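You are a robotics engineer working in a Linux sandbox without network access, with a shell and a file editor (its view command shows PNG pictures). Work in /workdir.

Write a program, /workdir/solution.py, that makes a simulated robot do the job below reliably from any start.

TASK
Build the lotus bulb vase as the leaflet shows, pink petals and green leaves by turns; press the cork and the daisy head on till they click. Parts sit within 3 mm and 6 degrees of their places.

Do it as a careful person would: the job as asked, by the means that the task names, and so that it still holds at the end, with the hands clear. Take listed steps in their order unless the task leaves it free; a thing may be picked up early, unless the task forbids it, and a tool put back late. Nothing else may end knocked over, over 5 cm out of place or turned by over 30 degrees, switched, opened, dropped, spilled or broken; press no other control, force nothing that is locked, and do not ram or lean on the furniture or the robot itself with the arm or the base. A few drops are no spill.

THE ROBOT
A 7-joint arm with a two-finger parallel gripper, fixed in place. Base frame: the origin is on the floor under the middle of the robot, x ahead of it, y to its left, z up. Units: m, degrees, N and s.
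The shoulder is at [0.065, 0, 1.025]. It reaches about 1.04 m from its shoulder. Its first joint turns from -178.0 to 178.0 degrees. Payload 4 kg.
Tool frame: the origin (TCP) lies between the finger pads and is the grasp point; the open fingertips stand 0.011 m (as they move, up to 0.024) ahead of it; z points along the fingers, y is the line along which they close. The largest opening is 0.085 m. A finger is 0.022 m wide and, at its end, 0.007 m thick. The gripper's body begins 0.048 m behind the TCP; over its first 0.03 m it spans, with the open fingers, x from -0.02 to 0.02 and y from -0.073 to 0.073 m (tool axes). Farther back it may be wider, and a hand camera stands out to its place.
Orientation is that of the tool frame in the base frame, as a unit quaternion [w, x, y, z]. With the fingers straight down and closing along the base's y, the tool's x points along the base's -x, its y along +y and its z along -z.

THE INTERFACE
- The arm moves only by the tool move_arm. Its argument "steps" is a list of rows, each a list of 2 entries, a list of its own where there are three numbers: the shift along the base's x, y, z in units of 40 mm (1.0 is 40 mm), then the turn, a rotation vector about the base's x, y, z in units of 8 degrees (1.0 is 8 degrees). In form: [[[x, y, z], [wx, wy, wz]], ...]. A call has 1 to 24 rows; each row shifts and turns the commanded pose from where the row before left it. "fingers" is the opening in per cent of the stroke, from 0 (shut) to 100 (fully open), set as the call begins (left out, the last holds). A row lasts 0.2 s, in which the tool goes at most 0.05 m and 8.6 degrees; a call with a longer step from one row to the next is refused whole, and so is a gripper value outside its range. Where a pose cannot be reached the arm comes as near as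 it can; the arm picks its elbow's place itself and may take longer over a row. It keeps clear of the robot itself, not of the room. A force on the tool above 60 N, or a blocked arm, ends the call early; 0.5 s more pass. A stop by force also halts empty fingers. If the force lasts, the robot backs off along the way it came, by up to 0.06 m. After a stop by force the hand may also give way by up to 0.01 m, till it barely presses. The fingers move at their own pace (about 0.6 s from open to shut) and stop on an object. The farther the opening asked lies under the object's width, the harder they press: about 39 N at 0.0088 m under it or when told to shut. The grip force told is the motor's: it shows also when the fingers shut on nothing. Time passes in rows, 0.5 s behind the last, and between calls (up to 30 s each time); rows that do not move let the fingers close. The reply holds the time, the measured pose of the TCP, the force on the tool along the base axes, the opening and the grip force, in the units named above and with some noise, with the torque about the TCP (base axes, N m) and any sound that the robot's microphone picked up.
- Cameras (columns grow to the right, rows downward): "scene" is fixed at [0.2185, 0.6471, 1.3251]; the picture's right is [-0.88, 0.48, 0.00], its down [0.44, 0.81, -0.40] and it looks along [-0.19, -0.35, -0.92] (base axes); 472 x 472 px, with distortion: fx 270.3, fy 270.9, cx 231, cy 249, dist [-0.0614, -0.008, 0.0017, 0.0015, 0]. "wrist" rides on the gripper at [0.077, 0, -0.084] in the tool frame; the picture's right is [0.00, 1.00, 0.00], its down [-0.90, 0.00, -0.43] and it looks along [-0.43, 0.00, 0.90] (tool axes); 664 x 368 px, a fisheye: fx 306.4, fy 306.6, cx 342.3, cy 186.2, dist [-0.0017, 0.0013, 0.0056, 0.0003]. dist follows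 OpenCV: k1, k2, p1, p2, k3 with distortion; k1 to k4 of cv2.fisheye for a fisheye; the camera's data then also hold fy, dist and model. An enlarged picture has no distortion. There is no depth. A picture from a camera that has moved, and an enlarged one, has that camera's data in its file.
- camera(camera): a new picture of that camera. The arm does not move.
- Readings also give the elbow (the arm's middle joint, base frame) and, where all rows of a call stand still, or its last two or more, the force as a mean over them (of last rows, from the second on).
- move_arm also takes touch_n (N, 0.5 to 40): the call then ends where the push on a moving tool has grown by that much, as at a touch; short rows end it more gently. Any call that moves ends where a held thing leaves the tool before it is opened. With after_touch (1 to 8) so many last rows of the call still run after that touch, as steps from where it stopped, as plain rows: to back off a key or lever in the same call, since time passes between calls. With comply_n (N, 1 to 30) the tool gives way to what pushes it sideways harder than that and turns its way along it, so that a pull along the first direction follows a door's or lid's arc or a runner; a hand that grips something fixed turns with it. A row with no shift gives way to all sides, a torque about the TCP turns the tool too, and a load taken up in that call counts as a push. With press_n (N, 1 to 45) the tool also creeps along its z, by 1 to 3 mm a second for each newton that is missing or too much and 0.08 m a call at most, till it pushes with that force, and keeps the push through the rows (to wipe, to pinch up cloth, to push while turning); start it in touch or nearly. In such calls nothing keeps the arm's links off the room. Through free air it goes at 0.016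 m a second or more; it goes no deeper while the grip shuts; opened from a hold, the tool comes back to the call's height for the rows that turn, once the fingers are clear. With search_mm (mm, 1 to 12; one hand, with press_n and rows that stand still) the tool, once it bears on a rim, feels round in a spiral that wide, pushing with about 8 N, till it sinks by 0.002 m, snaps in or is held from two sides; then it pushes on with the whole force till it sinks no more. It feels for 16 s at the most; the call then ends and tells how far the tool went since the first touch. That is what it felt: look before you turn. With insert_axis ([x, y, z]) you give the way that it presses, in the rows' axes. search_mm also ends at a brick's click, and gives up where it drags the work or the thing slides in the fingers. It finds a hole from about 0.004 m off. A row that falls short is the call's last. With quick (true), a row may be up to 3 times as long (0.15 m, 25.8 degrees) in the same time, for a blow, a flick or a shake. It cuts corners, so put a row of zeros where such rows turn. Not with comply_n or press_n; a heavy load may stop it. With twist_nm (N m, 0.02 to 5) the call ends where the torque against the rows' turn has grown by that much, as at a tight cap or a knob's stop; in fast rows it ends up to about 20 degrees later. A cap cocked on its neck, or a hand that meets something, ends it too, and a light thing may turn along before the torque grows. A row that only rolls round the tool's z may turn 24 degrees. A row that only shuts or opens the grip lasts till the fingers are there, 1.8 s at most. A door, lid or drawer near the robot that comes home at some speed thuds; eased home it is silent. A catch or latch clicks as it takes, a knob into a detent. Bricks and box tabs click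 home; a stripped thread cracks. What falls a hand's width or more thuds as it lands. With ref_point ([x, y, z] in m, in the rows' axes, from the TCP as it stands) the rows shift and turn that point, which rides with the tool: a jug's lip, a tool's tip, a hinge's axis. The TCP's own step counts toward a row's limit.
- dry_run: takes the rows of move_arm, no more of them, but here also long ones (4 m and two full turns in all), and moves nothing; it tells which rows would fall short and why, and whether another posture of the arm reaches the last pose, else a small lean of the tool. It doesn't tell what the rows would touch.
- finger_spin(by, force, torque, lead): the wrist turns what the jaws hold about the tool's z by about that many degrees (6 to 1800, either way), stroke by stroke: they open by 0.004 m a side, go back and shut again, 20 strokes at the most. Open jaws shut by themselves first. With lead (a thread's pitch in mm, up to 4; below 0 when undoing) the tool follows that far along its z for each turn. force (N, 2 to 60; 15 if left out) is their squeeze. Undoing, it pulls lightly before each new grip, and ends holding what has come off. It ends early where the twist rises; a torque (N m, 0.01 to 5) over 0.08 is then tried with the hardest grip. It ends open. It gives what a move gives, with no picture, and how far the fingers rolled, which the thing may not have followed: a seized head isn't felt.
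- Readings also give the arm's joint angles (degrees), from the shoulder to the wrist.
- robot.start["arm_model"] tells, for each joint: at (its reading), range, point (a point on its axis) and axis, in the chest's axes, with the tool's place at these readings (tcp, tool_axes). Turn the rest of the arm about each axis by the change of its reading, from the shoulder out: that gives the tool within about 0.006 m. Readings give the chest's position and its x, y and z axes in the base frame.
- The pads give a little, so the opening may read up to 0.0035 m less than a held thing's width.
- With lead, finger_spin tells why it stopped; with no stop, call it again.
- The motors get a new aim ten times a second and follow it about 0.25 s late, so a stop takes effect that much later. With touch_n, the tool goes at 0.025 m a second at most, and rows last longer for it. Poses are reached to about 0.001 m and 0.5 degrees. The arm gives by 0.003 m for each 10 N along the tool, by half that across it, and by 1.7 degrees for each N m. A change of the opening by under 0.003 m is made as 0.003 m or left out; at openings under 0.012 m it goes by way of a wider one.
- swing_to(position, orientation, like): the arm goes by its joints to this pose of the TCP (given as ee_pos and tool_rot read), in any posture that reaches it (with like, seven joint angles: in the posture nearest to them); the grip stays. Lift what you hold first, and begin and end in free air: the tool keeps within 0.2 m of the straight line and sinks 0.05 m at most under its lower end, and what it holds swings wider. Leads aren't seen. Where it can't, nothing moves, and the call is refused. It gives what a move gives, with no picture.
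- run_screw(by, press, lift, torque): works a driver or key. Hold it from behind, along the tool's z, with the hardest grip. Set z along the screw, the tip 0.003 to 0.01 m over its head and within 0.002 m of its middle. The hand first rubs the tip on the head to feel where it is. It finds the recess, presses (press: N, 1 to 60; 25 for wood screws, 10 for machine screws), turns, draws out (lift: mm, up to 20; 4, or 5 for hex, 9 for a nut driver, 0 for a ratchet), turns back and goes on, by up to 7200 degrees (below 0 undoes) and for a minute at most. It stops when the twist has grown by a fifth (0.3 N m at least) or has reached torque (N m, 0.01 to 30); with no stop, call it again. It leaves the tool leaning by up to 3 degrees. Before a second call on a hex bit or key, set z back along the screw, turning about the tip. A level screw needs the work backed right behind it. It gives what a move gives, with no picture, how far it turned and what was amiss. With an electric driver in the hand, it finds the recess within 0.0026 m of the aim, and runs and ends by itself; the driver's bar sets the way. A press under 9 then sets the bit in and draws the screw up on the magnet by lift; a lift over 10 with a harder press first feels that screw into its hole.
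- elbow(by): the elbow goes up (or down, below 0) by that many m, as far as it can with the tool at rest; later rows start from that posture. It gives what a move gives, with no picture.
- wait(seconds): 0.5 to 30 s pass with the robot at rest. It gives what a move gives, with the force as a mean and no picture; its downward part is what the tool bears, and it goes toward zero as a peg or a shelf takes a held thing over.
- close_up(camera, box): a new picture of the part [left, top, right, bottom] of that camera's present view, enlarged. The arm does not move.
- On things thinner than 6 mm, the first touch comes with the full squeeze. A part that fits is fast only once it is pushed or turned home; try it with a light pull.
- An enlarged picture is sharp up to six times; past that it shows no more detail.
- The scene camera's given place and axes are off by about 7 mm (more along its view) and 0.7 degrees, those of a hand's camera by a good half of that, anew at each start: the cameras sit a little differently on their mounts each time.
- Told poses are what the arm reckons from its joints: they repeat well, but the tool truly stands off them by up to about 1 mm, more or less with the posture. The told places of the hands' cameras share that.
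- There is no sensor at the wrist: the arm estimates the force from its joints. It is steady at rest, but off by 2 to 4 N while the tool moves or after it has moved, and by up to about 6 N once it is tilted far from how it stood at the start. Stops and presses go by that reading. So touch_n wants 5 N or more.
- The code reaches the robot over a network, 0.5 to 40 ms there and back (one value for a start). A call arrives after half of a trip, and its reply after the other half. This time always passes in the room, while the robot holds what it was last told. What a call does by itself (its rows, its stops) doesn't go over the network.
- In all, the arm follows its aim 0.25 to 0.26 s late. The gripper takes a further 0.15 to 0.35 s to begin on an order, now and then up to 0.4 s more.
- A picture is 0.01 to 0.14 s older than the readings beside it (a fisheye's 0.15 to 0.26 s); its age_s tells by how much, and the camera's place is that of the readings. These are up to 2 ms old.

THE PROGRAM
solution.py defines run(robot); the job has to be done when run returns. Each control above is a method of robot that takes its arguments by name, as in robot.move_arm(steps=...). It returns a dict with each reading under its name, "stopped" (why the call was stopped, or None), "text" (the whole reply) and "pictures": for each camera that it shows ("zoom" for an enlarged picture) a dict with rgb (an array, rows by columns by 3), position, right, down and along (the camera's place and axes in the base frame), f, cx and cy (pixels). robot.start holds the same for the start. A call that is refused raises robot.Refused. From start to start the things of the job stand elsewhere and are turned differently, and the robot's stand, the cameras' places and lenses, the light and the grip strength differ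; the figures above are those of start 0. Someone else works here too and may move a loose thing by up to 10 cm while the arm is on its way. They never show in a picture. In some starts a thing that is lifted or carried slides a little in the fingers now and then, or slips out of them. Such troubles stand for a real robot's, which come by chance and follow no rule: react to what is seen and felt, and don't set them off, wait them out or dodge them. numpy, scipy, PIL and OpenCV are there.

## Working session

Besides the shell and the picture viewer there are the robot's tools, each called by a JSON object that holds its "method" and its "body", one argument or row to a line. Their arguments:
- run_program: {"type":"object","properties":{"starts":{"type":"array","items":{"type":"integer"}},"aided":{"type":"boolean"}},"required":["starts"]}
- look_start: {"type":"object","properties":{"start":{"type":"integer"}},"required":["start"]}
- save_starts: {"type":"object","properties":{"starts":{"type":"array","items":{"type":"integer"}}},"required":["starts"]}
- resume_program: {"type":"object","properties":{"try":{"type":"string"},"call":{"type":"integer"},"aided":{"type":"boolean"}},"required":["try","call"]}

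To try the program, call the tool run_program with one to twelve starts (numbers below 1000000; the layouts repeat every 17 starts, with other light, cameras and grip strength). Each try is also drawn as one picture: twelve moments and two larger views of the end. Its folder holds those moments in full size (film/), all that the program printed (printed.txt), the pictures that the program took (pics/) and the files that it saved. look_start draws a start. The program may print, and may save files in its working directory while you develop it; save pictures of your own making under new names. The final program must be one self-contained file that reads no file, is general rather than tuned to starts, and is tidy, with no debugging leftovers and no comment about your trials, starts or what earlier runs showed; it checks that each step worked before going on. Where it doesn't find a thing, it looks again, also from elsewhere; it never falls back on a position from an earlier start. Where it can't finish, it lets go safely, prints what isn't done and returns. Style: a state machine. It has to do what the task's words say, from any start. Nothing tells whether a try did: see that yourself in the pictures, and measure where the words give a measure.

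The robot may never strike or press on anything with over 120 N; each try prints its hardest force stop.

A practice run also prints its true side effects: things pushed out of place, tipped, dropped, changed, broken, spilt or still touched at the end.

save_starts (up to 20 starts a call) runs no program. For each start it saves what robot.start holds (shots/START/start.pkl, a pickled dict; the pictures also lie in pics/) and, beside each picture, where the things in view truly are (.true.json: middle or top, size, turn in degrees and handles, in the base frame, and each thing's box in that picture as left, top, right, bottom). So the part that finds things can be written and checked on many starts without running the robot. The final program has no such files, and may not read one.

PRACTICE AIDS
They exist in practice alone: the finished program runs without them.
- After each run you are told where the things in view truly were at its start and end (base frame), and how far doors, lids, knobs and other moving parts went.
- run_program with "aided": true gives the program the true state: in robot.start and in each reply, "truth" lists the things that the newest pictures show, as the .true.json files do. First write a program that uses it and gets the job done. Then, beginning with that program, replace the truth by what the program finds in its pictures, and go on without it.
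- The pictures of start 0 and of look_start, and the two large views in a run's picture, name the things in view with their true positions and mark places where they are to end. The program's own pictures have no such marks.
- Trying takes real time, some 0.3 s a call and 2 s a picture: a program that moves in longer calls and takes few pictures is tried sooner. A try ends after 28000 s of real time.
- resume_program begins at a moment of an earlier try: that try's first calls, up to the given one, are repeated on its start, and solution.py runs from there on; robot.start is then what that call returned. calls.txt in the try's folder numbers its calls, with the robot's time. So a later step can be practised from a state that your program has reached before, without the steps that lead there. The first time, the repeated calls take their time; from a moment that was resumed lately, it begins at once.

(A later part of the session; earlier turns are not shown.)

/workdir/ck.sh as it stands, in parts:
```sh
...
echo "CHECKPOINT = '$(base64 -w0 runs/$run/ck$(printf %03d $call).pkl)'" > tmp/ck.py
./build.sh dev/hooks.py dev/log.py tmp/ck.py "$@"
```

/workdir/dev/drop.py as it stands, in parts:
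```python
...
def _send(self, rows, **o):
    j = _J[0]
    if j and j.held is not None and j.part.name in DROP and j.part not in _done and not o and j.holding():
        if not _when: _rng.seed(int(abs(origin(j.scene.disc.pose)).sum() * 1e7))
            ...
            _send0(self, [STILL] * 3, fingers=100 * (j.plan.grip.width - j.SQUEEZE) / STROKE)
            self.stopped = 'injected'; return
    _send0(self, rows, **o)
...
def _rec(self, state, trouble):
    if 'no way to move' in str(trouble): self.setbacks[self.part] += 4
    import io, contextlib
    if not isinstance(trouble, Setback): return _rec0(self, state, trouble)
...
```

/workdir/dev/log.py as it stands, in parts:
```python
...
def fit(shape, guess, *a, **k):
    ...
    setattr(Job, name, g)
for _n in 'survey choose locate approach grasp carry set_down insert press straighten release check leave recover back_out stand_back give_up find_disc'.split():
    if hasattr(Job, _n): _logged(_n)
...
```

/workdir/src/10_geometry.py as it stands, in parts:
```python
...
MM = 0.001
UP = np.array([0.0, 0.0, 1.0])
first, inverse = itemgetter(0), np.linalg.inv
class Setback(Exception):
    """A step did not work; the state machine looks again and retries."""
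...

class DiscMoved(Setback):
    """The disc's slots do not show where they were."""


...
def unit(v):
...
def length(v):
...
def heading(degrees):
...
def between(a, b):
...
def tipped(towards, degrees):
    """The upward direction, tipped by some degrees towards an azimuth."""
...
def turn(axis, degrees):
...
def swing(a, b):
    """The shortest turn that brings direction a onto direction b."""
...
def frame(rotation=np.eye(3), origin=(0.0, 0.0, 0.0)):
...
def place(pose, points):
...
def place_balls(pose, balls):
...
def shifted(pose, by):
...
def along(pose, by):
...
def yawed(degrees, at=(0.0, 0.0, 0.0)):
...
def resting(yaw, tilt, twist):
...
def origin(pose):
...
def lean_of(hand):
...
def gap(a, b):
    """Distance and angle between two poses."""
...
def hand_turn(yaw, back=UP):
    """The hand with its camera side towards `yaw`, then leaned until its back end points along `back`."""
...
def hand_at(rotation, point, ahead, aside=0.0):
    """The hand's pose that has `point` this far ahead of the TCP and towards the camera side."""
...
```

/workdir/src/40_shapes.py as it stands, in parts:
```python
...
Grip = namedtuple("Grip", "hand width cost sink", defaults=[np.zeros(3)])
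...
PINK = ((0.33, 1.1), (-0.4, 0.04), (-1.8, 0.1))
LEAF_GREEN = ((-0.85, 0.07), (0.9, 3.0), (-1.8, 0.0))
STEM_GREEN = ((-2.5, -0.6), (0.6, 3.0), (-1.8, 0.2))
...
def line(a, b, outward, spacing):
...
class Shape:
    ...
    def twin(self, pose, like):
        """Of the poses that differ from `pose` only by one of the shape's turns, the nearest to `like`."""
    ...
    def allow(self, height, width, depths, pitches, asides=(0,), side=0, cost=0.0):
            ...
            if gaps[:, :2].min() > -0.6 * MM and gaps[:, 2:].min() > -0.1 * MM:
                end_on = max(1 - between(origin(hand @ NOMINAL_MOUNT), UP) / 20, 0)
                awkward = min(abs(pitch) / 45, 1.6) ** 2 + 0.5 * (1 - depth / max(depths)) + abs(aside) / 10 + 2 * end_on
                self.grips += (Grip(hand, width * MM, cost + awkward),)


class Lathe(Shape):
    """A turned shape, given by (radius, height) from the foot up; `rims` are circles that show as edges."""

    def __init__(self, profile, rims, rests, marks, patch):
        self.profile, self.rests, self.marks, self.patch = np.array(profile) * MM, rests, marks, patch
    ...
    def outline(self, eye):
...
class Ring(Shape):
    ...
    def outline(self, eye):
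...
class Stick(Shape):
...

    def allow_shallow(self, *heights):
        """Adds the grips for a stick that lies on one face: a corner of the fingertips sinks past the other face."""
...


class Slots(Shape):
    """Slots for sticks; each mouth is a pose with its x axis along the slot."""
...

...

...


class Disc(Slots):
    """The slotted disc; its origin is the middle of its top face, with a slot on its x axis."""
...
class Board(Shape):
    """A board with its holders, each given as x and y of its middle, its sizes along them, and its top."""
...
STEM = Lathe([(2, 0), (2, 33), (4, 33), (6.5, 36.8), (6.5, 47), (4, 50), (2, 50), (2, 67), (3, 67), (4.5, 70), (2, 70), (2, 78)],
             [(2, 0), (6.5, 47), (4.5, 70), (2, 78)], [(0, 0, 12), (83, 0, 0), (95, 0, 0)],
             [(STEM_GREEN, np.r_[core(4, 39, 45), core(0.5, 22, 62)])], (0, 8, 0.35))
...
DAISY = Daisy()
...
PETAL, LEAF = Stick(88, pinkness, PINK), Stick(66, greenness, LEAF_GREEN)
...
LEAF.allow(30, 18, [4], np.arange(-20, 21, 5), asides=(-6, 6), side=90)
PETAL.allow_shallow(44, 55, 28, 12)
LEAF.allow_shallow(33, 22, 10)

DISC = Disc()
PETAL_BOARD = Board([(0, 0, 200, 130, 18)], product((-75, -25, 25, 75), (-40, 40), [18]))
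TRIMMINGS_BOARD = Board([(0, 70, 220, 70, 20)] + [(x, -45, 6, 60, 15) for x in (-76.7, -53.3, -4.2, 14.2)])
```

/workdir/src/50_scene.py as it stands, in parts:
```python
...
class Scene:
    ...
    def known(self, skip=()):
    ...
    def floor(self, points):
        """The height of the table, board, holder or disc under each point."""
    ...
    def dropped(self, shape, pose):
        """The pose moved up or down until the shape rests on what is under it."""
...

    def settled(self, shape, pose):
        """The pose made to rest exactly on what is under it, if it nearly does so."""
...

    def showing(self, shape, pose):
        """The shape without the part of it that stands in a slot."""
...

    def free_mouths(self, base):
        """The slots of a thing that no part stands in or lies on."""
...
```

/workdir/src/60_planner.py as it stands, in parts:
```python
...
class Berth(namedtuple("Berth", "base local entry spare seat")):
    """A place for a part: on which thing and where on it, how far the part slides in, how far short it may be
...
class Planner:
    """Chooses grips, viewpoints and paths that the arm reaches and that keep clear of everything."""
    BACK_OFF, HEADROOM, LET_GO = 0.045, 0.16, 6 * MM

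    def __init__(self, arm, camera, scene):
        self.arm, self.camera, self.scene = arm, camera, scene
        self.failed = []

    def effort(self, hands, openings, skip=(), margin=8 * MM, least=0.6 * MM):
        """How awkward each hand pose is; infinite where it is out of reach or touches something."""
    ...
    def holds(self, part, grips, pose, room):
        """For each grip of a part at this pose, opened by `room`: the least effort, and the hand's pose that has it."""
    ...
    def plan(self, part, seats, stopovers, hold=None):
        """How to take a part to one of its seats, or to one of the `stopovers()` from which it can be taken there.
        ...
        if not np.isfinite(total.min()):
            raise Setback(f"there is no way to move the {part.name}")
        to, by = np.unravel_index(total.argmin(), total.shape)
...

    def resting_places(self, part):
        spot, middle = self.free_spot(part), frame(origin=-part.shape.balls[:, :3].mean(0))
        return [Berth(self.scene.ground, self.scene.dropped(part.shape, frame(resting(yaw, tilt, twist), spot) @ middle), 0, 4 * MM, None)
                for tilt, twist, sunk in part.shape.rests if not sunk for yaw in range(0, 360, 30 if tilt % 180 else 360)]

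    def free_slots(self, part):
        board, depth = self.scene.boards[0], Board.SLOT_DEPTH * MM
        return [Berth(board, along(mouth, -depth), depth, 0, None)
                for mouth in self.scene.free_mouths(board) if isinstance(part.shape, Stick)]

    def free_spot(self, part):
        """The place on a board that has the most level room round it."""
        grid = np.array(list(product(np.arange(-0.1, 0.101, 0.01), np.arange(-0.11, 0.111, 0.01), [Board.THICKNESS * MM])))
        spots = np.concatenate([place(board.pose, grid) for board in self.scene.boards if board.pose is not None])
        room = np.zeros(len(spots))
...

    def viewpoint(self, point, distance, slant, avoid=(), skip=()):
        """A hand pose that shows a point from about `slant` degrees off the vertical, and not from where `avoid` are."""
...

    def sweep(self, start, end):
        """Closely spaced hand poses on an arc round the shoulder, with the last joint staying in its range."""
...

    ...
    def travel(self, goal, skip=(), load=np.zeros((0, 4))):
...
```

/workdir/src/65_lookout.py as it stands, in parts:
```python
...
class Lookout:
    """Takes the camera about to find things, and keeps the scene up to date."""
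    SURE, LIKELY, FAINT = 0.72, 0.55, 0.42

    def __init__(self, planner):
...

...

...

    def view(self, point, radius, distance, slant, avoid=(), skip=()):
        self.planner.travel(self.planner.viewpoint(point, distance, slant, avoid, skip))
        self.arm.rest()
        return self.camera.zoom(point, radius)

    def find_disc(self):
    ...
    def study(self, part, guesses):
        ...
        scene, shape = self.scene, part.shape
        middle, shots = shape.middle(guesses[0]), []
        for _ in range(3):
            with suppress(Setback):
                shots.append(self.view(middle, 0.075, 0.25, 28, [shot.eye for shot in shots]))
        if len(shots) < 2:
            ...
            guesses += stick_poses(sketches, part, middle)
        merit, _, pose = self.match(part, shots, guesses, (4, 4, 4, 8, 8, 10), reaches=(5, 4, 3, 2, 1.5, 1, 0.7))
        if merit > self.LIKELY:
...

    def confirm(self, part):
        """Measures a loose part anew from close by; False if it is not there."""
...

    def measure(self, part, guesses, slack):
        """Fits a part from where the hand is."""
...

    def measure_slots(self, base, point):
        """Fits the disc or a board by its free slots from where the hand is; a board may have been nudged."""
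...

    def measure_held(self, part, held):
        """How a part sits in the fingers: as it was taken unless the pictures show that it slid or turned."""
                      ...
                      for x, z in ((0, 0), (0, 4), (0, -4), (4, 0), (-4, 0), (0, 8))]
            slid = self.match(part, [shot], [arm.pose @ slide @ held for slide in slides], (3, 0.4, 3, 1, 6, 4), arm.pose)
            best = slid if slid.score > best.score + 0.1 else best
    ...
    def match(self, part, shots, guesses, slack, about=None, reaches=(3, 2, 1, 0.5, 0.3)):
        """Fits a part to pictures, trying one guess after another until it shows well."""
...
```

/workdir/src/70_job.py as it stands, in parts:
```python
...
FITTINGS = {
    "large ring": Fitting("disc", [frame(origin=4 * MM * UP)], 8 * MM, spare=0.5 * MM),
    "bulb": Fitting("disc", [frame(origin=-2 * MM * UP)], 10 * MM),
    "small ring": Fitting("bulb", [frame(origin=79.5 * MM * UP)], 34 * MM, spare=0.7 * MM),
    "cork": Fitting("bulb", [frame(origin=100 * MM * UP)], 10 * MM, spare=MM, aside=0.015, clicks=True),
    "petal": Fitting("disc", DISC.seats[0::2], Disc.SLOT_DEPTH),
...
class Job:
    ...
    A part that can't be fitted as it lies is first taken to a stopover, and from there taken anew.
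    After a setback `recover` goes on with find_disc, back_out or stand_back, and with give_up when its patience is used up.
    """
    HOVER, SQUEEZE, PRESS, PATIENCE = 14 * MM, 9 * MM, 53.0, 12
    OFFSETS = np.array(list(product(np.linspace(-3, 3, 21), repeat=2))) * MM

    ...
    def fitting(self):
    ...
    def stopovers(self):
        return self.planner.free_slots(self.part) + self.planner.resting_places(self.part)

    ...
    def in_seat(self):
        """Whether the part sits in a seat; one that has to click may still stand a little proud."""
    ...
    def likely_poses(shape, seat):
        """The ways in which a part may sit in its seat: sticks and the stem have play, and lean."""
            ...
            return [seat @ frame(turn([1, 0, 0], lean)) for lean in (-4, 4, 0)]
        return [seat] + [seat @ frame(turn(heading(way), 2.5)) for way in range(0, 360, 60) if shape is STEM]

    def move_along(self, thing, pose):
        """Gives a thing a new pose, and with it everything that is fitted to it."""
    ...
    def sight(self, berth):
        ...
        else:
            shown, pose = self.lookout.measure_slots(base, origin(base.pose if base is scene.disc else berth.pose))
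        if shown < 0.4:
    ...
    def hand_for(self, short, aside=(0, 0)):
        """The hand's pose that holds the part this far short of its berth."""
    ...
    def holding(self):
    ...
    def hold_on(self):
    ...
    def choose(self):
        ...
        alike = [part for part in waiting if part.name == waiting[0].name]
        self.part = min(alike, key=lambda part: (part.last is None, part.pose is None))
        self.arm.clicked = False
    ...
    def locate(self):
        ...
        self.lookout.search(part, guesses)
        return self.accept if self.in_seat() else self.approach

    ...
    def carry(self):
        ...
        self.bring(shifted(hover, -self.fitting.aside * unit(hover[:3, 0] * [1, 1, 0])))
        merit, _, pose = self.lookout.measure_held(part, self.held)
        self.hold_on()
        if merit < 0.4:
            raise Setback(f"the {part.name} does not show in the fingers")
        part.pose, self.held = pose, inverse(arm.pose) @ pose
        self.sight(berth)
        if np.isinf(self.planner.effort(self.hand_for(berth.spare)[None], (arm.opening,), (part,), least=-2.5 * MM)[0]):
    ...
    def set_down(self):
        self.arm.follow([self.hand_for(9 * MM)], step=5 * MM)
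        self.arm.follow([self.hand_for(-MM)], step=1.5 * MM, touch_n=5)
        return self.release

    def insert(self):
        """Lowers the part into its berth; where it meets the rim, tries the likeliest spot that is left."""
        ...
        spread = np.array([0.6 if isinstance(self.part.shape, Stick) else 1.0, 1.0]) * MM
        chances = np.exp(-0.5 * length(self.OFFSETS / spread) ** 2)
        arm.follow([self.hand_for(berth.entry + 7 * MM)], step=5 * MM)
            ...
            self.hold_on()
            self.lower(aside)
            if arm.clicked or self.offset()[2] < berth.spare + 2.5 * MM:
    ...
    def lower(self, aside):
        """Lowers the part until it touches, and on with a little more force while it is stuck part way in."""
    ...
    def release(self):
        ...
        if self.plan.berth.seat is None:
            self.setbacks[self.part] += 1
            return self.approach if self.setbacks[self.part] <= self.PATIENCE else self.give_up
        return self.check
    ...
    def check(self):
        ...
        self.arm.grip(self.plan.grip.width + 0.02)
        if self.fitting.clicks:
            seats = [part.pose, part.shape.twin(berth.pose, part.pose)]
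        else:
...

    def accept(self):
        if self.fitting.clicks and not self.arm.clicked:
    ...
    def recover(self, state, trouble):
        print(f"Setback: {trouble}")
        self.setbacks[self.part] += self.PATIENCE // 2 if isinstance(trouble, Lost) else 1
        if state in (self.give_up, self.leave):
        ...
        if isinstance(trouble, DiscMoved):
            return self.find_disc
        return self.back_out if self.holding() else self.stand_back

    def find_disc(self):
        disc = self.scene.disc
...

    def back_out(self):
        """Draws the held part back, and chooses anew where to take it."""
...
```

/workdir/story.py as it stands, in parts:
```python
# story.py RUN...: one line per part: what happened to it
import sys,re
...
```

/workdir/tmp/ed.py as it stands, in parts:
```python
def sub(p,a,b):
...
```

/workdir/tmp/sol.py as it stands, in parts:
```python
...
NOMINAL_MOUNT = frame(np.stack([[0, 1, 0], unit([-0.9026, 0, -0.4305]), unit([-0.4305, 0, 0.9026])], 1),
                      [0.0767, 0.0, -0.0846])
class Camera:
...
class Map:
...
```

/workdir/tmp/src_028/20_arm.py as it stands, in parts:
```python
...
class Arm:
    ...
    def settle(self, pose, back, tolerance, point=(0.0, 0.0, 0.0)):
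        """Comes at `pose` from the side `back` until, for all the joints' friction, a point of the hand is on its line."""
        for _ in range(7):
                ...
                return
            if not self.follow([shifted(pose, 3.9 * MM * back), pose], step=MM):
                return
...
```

View /workdir/tmp/m.png

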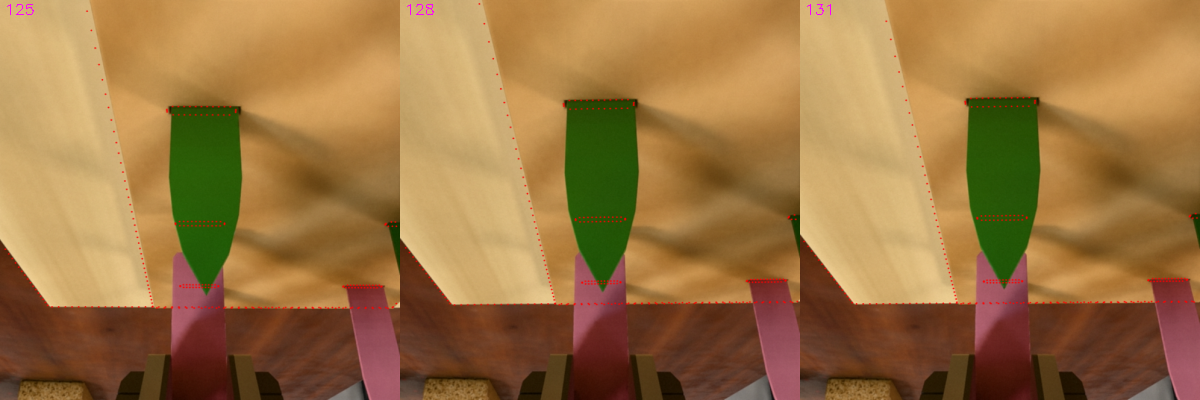

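```bash
cd /workdir
cp -r src tmp/src_036; python3 - <<'E'
import sys; sys.path.insert(0,'/workdir/tmp')
from ed import sub
def cut(p,a,b,new):
    p='/workdir/'+p; s=open(p).read(); i=s.index(a); j=s.index(b,i); open(p,'w').write(s[:i]+new+s[j:])
sub('src/10_geometry.py','''class DiscMoved(Setback):''','''class OutOfGrasp(Setback):
    """No grip fits a part where it lies."""


class DiscMoved(Setback):''')
# shapes
sub('src/40_shapes.py',"LEAF_GREEN = ((-0.85, 0.07), (0.9, 3.0), (-1.8, 0.0))","LEAF_GREEN = ((-2.0, 0.07), (0.8, 3.0), (-1.8, 0.1))")
sub('src/40_shapes.py','''                end_on = max(1 - between(origin(hand @ NOMINAL_MOUNT), UP) / 20, 0)
                awkward = min(abs(pitch) / 45, 1.6) ** 2 + 0.5 * (1 - depth / max(depths)) + abs(aside) / 10 + 2 * end_on
                self.grips += (Grip(hand, width * MM, cost + awkward),)
''','''                awkward = min(abs(pitch) / 45, 1.6) ** 2 + 0.5 * (1 - depth / max(depths)) + abs(aside) / 10
                self.add_grip(hand, width, cost + awkward)

    def add_grip(self, hand, width, cost, sink=np.zeros(3)):
        """A grip costs more where the camera sees the held part end on, or square from the side."""
        view = between(origin(hand @ NOMINAL_MOUNT), UP)
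        self.grips += (Grip(hand, width * MM, cost + np.interp(view, (0, 20, 55, 80), (2, 0, 0, 1.5)), sink),)
''')
cut('src/40_shapes.py','    def allow_shallow','class Slots','''    def allow_corners(self, *heights):
        """Adds the grips for a stick that lies on one face, with a corner of the fingertips reaching past the other.

        Where there is no room under the stick, the corners are pressed on the floor, which holds less well.
        """
        deep = [(slant, 5, 1.0) for slant in (-60, -50, -40, -30, -15, 15, 30, 45)]
        shallow = [(-40, -1, 7.0), (-25, -1, 3.0), (-12, -1, 3.5), (12, -1, 3.5), (25, -1, 3.0), (40, -1, 7.0)]
        for height, (slant, depth, cost), sign in product(heights, deep + shallow, (-1, 1)):
            rotation = turn(UP, 90) @ turn([0, 1, 0], sign * (90 + slant)) @ hand_turn(0)
            down = np.array([0, -sign * MM, 0])
            hand = hand_at(rotation, height * MM * UP + depth * down, fingertip(18 * MM), np.sign(sign * slant) * 11 * MM)
            self.add_grip(hand, 18, cost + abs(height - heights[0]) / 20, 7 * down @ rotation * (depth < 0))


''')
sub('src/40_shapes.py','''PETAL.allow_shallow(44, 55, 28, 12)
LEAF.allow_shallow(33, 22, 10)''','''PETAL.allow_corners(44, 55, 28, 12)
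LEAF.allow_corners(33, 22, 10)''')
sub('src/40_shapes.py','''DISC = Disc()
''','''DISC = Disc()
BRIDGE = np.array([-28.75, -45, 16]) * MM  # the middle of a stick that lies across the inner rails of the trimmings board
''')
# scene
cut('src/50_scene.py','    def settled','    def showing','''    def laid(self, shape, pose):
        """The pose turned and lowered into the nearest way of resting on a level floor."""
        middle = frame(origin=shape.middle(pose))
        ups = np.array([resting(0, tilt, twist + angle)[2] for tilt, twist, sunk in shape.rests if not sunk for angle in shape.turns])
        up = pose[:3, :3] @ ups[(ups @ pose[2, :3]).argmax()]
        return self.dropped(shape, middle @ frame(swing(up, UP)) @ inverse(middle) @ pose)

    def settled(self, shape, pose):
        """The pose made to rest exactly on what is under it, if it nearly does so."""
        laid = self.laid(shape, pose)
        return laid if gap(laid, pose)[1] < 4 and length(shape.middle(laid) - shape.middle(pose)) < 2.5 * MM else pose

    def room_for(self, part, pose):
        """The gap between a part at this pose and the nearest other part."""
        balls = place_balls(pose, part.shape.balls)
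        others = np.concatenate([thing.balls() for thing in self.known([part])])
        return np.min(length(balls[:, None, :3] - others[:, :3]) - balls[:, 3:] - others[:, 3], initial=self.NEAR)

''')
# planner
sub('src/60_planner.py','''            raise Setback(f"there is no way to move the {part.name}")''','''            raise OutOfGrasp(f"there is no way to move the {part.name}")''')
cut('src/60_planner.py','    def free_slots','    def free_spot','''    def stick_stands(self):
        """The free slots of the petal board, and places across the rails where the fingers get round a stick."""
        (holder, rails), depth = self.scene.boards, Board.SLOT_DEPTH * MM
''')
s=open('/workdir/src/60_planner.py').read()
i=s.index('    def resting_places'); j=s.index('    def free_spot')
s=s[:i]+'''    def resting_places(self, part):
        spot, middle = self.free_spot(part), frame(origin=-part.shape.middle(frame()))
        poses = [frame(resting(yaw, tilt, twist), spot) @ middle for tilt, twist, sunk in part.shape.rests if not sunk
                 for yaw in range(0, 360, 30 if tilt % 180 else 360)]
        return [Berth(self.scene.ground, self.scene.dropped(part.shape, pose), 0, 4 * MM, None) for pose in poses]

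    def stick_stands(self, part):
        """The free slots of the petal board, and the rails, across which a stick lies with room for the fingers under it."""
        (holder, rails), depth = self.scene.boards, Board.SLOT_DEPTH * MM
        middle = frame(origin=-part.shape.middle(frame()))
        return ([Berth(holder, along(mouth, -depth), depth, 0, None) for mouth in self.scene.free_mouths(holder)] +
                [Berth(rails, frame(resting(yaw, 90, 90), BRIDGE) @ middle, 0, 0, None) for yaw in (-15, 0, 15, 165, 180, 195)])

'''+s[j:]
i=s.index('    def viewpoint'); j=s.index('    def sweep')
s=s[:i]+'''    def drag(self, part):
        """Two poses of the shut hand between which its tip drags a part to where it is easier to take."""
        scene, shape, balls = self.scene, part.shape, part.balls()
        ball = balls[np.argmax(balls[:, 2] + balls[:, 3] - 0.5 * length(balls[:, :3] - shape.middle(part.pose)))]
        hands = []
        for rotation in self.TURNS:
            dots = hand_dots(0) @ rotation.T
            hands.append(frame(rotation, ball[:3] + ball[3] * UP - dots[dots[:, 2] < dots[:, 2].min() + 0.1 * MM].mean(0)))
        costs = self.effort(np.array(hands), (0,), (part,)) + lean_of(np.array(hands)) / 10
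        hands, costs = np.array(hands)[np.argsort(costs)[:24]], np.sort(costs)[:24]
        away = unit((origin(scene.disc.pose) - self.arm.shoulder) * [1, 1, 0])
        brink = min(shape.middle(part.pose) @ away, *[origin(board.pose) @ away - 0.07 for board in scene.boards])
        sunk, room = max(scene.sunk(shape, part.pose), 0), min(scene.room_for(part, part.pose), 2 * MM)
        own, best = [grip.cost for grip in shape.grips], (np.inf,)
        for way, distance in product(heading(np.arange(0, 360, 15)), (0.025, 0.05, 0.08)):
            path = [shifted(part.pose, share * distance * way) for share in np.linspace(0.125, 1, 8)]
            if shape.middle(path[-1]) @ away > brink and all(
                    scene.sunk(shape, pose) < sunk + MM and scene.room_for(part, pose) > room - MM for pose in path):
                take = min((self.holds(part, shape.grips, scene.laid(shape, path[-1]), 8 * MM)[0] + own).min(), 15)
                ends = [frame(origin=share * distance * way) @ hands for share in (0.5, 1)]
                total = costs + sum(self.effort(end, (0,), (part,)) for end in ends) / 2 + take + 20 * distance
                best = min(best, (total.min(), hands[total.argmin()], ends[1][total.argmin()]), key=first)
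        if np.isinf(best[0]):
            raise Setback(f"there is no way to drag the {part.name}")
        return best[1:]

    def viewpoint(self, points, distance, slant, avoid=(), skip=()):
        """A hand pose that shows the points from about `slant` degrees off the vertical, and not from where `avoid` are."""
        point, sight = points.mean(0), self.camera.mount[:3, :3] @ turn([1, 0, 0], 12) @ UP
        hands = np.array([frame(r, point - r @ (origin(self.camera.mount) + distance * sight)) for r in self.TURNS])
        eyes = origin(hands @ self.camera.mount)
        cost = self.effort(hands, (STROKE,), margin=0.02, least=0.012) + ((between(eyes - point, UP) - slant) / 15) ** 2
        cost += np.abs(self.arm.posture(hands)[4] - self.arm.joints[6]) / 200 + lean_of(hands) / 60
        for eye in avoid:
            cost += 3 * np.clip(1 - between(eyes - point, eye - point) / (1.5 * slant + 10), 0, 1)
        if np.isinf(cost.min()):
            raise Setback("there is no place to look from")
        screen = self.scene.screen(*skip)
        return hands[min(np.argsort(cost)[:60], key=lambda index: cost[index] + 5 * screen(points, eyes[index]).mean())]

'''+s[j:]
open('/workdir/src/60_planner.py','w').write(s)
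sub('src/60_planner.py','''    BACK_OFF, HEADROOM, LET_GO = 0.045, 0.16, 6 * MM
''','''    BACK_OFF, HEADROOM, LET_GO = 0.045, 0.16, 6 * MM
    TURNS = [hand_turn(yaw, tipped(towards, lean)) for yaw in range(0, 360, 30)
             for towards, lean in [(0, 0), *product(range(0, 360, 45), (12, 24, 36))]]
''')
# lookout
sub('src/65_lookout.py','''    def view(self, point, radius, distance, slant, avoid=(), skip=()):
        self.planner.travel(self.planner.viewpoint(point, distance, slant, avoid, skip))
        self.arm.rest()
        return self.camera.zoom(point, radius)
''','''    def view(self, points, radius, distance, slant, avoid=(), skip=()):
        points = np.reshape(points, (-1, 3))
        self.planner.travel(self.planner.viewpoint(points, distance, slant, avoid, skip))
        self.arm.rest()
        return self.camera.zoom(points.mean(0), radius)
''')
sub('src/65_lookout.py','''                shots.append(self.view(middle, 0.075, 0.25, 28, [shot.eye for shot in shots]))''','''                shots.append(self.view(points, 0.075, 0.25, 28, [shot.eye for shot in shots], (part,)))''')
sub('src/65_lookout.py','''        middle, shots = shape.middle(guesses[0]), []
''','''        middle, points, shots = shape.middle(guesses[0]), place(guesses[0], shape.balls[:, :3]), []
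''')
cut('src/65_lookout.py',"        merit, _, pose = self.match(part, shots, guesses, (4","    def confirm",'''        best = self.match(part, shots, guesses, (4, 4, 4, 8, 8, 10), reaches=(5, 4, 3, 2, 1.5, 1, 0.7))
        if best.score > self.FOUND:
            part.pose = scene.settled(shape, best.pose)
        return best.score > self.FOUND

''')
sub('src/65_lookout.py',"    SURE, LIKELY, FAINT = 0.72, 0.55, 0.42\n","    SURE, LIKELY, FAINT = 0.72, 0.55, 0.42  # merits\n    FOUND, PRESENT = 0.7, 0.55  # scores, of a part that is searched for and of one that is expected\n")
cut('src/65_lookout.py',"    def measure_slots","    def measure_held",'''    def measure_base(self, base, point):
        """Fits the disc by its free slots, or a board by its edges and then its slots; either may have been nudged."""
        screen, mouths = self.scene.screen(base), self.scene.free_mouths(base)
        shot = self.camera.zoom(point, 0.07 if base is self.scene.disc else 0.11)
        best = Sighting(1.0, base.pose)

        def search(shape, steps, slack, reaches):
            found = Sighting(0.0, best.pose)
            for x, y in sorted(product(steps, repeat=2), key=length):
                pose, support = fit(shape, shifted(best.pose, [x * MM, y * MM, 0]), [shot], slack, screen=screen, reaches=reaches)
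                found = Sighting(support, pose) if support > found.merit + 0.05 else found
                if found.merit > 0.8:
                    break
            return found

        if base is not self.scene.disc:
            best = search(base.shape, (-8, 0, 8), (5, 5, 0.1, 0.01, 0.01, 2), (6, 4, 2, 1))
        if mouths and len(shot.outline(Slots(mouths), best.pose, screen)[0]) >= 15:
            steps = range(-12, 13, 4) if base is self.scene.disc else [0]
            best = search(Slots(mouths), steps, (2, 2, 0.3, 0.1, 0.1, 1), (3, 2, 1, 0.5, 0.3))
        return best

''')
sub('src/65_lookout.py','''            slid = self.match(part, [shot], [arm.pose @ slide @ held for slide in slides], (3, 0.4, 3, 1, 6, 4), arm.pose)''',
'''            guesses = [held @ yawed(angle) for angle in part.shape.spins] + [slide @ held for slide in slides]
            slid = self.match(part, [shot], [arm.pose @ guess for guess in guesses], (3, 0.4, 3, 1, 6, 4), arm.pose)''')
# arm
sub('src/20_arm.py','''        """Comes at `pose` from the side `back` until, for all the joints' friction, a point of the hand is on its line."""''','''        """Comes at `pose` from the side `back` until, for all the joints' friction, a point of the hand is on its line."""''')
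sub('src/20_arm.py',"[shifted(pose, 3.9 * MM * back), pose], step=MM):","[shifted(pose, 3.9 * MM * back), pose], step=MM, touch_n=9):")
# job
sub('src/70_job.py',"HOVER, SQUEEZE, PRESS, PATIENCE = 14 * MM, 9 * MM, 53.0, 12","HOVER, SQUEEZE, PRESS, PATIENCE = 14 * MM, 9 * MM, 53.0, 30")
sub('src/70_job.py',"np.linspace(-3, 3, 21)","np.linspace(-3.6, 3.6, 25)")
sub('src/70_job.py','''        return self.planner.free_slots(self.part) + self.planner.resting_places(self.part)''','''        return self.planner.stick_stands(self.part) if isinstance(self.part.shape, Stick) else self.planner.resting_places(self.part)''')
cut('src/70_job.py',"        return [seat] + [seat @ frame(turn(heading(way), 2.5))","    def move_along",'''        if shape not in (STEM, DAISY):
            return [seat]
        foot = inverse(FITTINGS["daisy"].seats[0]) if shape is DAISY else frame()
        return [seat] + [seat @ foot @ frame(turn(heading(way), 2.5)) @ inverse(foot) for way in range(0, 360, 60)]

''')
sub('src/70_job.py',"self.lookout.measure_slots(","self.lookout.measure_base(")
sub('src/70_job.py',"key=lambda part: (part.last is None, part.pose is None))","key=lambda part: (self.setbacks[part] // 10, part.last is None, part.pose is None))")
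sub('src/70_job.py',"return self.accept if self.in_seat() else self.approach","return self.accept if self.in_seat() else self.choose")
sub('src/70_job.py','''        merit, _, pose = self.lookout.measure_held(part, self.held)
        self.hold_on()
        if merit < 0.4:
            raise Setback(f"the {part.name} does not show in the fingers")
        part.pose, self.held = pose, inverse(arm.pose) @ pose
''','''        seen = self.lookout.measure_held(part, self.held)
        self.hold_on()
        if seen.score < Lookout.PRESENT:
            raise Setback(f"the {part.name} does not show in the fingers")
        part.pose, self.held = seen.pose, inverse(arm.pose) @ seen.pose
''')
sub('src/70_job.py','''        self.arm.follow([self.hand_for(9 * MM)], step=5 * MM)
        self.arm.follow([self.hand_for(-MM)], step=1.5 * MM, touch_n=5)
        return self.release
''','''        self.arm.follow([self.hand_for(9 * MM), self.hand_for(-MM)], step=1.5 * MM, touch_n=5)
        return self.release
''')
cut('src/70_job.py',"        chances = np.exp(-0.5 * length(self.OFFSETS","            self.lower(aside)",'''        chances = (1 + length(self.OFFSETS / spread) ** 2 / 4) ** -2.5
        for _ in range(14):
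            aside = self.OFFSETS[chances.argmax()]
            above = self.hand_for(berth.entry + 2 * MM, aside)
            if arm.follow([shifted(above, 3.9 * MM * back), above], step=1.5 * MM, touch_n=9):
                arm.settle(above, back, 0.25 * MM, origin(self.held))
            self.hold_on()
            if arm.stopped:
                raise Setback(f"the {self.part.name} touched too early")
''')
sub('src/70_job.py','''            self.setbacks[self.part] += 1
            return self.approach''','''            self.part.pose = self.part.pose if self.plan.berth.entry else self.scene.laid(self.part.shape, self.part.pose)
            self.setbacks[self.part] += 1
            return self.approach''')
cut('src/70_job.py',"        if self.fitting.clicks:\n            seats =","    def accept",'''        if not self.fitting.clicks:
            self.sight(berth)
        seats = self.likely_poses(part.shape, part.shape.twin(berth.pose, part.pose))
        guesses = [along(seat, proud * MM) for proud in (0, 3, 6, 10) for seat in seats]
        seen = self.lookout.measure(part, guesses, (0.7, 0.7, 1.5, 2, 2, 3))
        part.pose = seen.pose
        if seen.score < Lookout.PRESENT or not self.in_seat():
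            raise Setback(f"the {part.name} does not sit as it should")
        return self.accept

''')
sub('src/70_job.py',"self.setbacks[self.part] += self.PATIENCE // 2 if isinstance(trouble, Lost) else 1","self.setbacks[self.part] += {Lost: 11, OutOfGrasp: 3}.get(type(trouble), 1)")
sub('src/70_job.py','''            return self.find_disc
''','''            return self.find_disc
        if isinstance(trouble, OutOfGrasp) and not self.holding():
            return self.drag
''')
sub('src/70_job.py','''    def back_out(self):''','''    def drag(self):
        """Drags the part into the open with the shut fingertips."""
        arm, part = self.arm, self.part
        start, end = self.planner.drag(part)
        arm.grip(0)
        self.planner.travel(shifted(start, 0.015 * UP))
        arm.follow([shifted(start, -6 * MM * UP)], step=1.5 * MM, touch_n=5)
        pressed = shifted(arm.pose, -2.5 * MM * UP)
        arm.follow([pressed], step=1.5 * MM)
        arm.follow([shifted(pressed, origin(end) - origin(start))], step=3 * MM, touch_n=12)
        part.pose = shifted(part.pose, (origin(arm.pose) - origin(start)) * [1, 1, 0])
        arm.follow([shifted(arm.pose, 0.015 * UP)], step=4 * MM)
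        return self.stand_back

    def back_out(self):''')
sub('src/70_job.py',"goes on with find_disc, back_out or stand_back,","goes on with find_disc, drag, back_out or stand_back,")
sub('dev/log.py',"give_up find_disc'","give_up find_disc drag'")
sub('story.py',"'SHOVE'","'DRAG'")
sub('dev/drop.py',"    if 'no way to move' in str(trouble): self.setbacks[self.part] += 4\n","    self.setbacks[self.part] += 1 + 10 * isinstance(trouble, Lost)\n")
sub('dev/drop.py',"self.stopped = 'injected'; return","self.stopped = None if self.opening > j.plan.grip.width - .004 else 'injected'; return")
sub('dev/drop.py',"not in _done and not o and j.holding()","not in _done and o.get('touch_n', 9) == 9 and 'fingers' not in o and j.holding()")
E
python3 tmp/pl.py 035_start35:145 035_start36:81 035_start46:290 034_start11:346 036_start35:800 036_start36:1800 036_start36:1140 035_start34:200 035_start34:380
```

```text
{'b': 67, 'c': 92, 's': 216, 'p': 125, 'l': 115}
cork w27 c4.7 pitch 130 lean 50->40 table tilt 90 | w27 c0.9 pitch 30 lean 60->30 bulb tilt 0 14s
bulb w60 c4.0 pitch 130 lean 25->25 table tilt 105 | w60 c1.7 pitch 40 lean 65->40 disc tilt 0 3s
petal w18 c1.5 pitch 120 lean 15->30 trimmings board tilt 90 | w18 c1.4 pitch 40 lean 50->40 petal board tilt 0 | w18 c0.0 pitch 0 lean 0->20 disc tilt 20 2s
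petal w18 c1.7 pitch 40 lean 43->40 petal board tilt 0 | w18 c0.4 pitch 15 lean 15->5 disc tilt 20 1s
petal w18 c0.0 pitch 5 lean 20->15 disc tilt 20 0s
leaf there is no way to move the leaf 1s
leaf w18 c0.1 pitch 15 lean 7->35 disc tilt 20 1s
petal w18 c0.0 pitch 0 lean 3->20 disc tilt 20 0s
leaf w18 c0.0 pitch 10 lean 10->30 disc tilt 20 1s
```

```bash
cd /workdir && wc -l src/*.py dev/*.py && cat build.sh ck.sh
```

```text
   161 src/10_geometry.py
   158 src/20_arm.py
   214 src/30_camera.py
   345 src/40_shapes.py
   148 src/50_scene.py
   217 src/55_finder.py
   212 src/60_planner.py
   230 src/65_lookout.py
   390 src/70_job.py
    34 dev/drop.py
    22 dev/hooks.py
   108 dev/log.py
    52 dev/off.py
    25 dev/parts_off.py
    26 dev/reach.py
    32 dev/survey_test.py
    24 dev/t_daisy.py
    22 dev/t_pinch.py
    15 dev/t_press.py
    26 dev/t_probe.py
  2461 total
#!/bin/bash
# build.sh [dev files...]  -> solution.py
cd /workdir; cat src/*.py "$@" > solution.py; python3 -m py_compile solution.py
#!/bin/bash
# ck.sh RUN CALL [extra dev files] -> solution.py that restores the checkpoint (use resume_program try=RUN call=CALL)
cd /workdir; run=$1; call=$2; shift 2
echo "CHECKPOINT = '$(base64 -w0 runs/$run/ck$(printf %03d $call).pkl)'" > tmp/ck.py
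./build.sh dev/hooks.py dev/log.py tmp/ck.py "$@"
```

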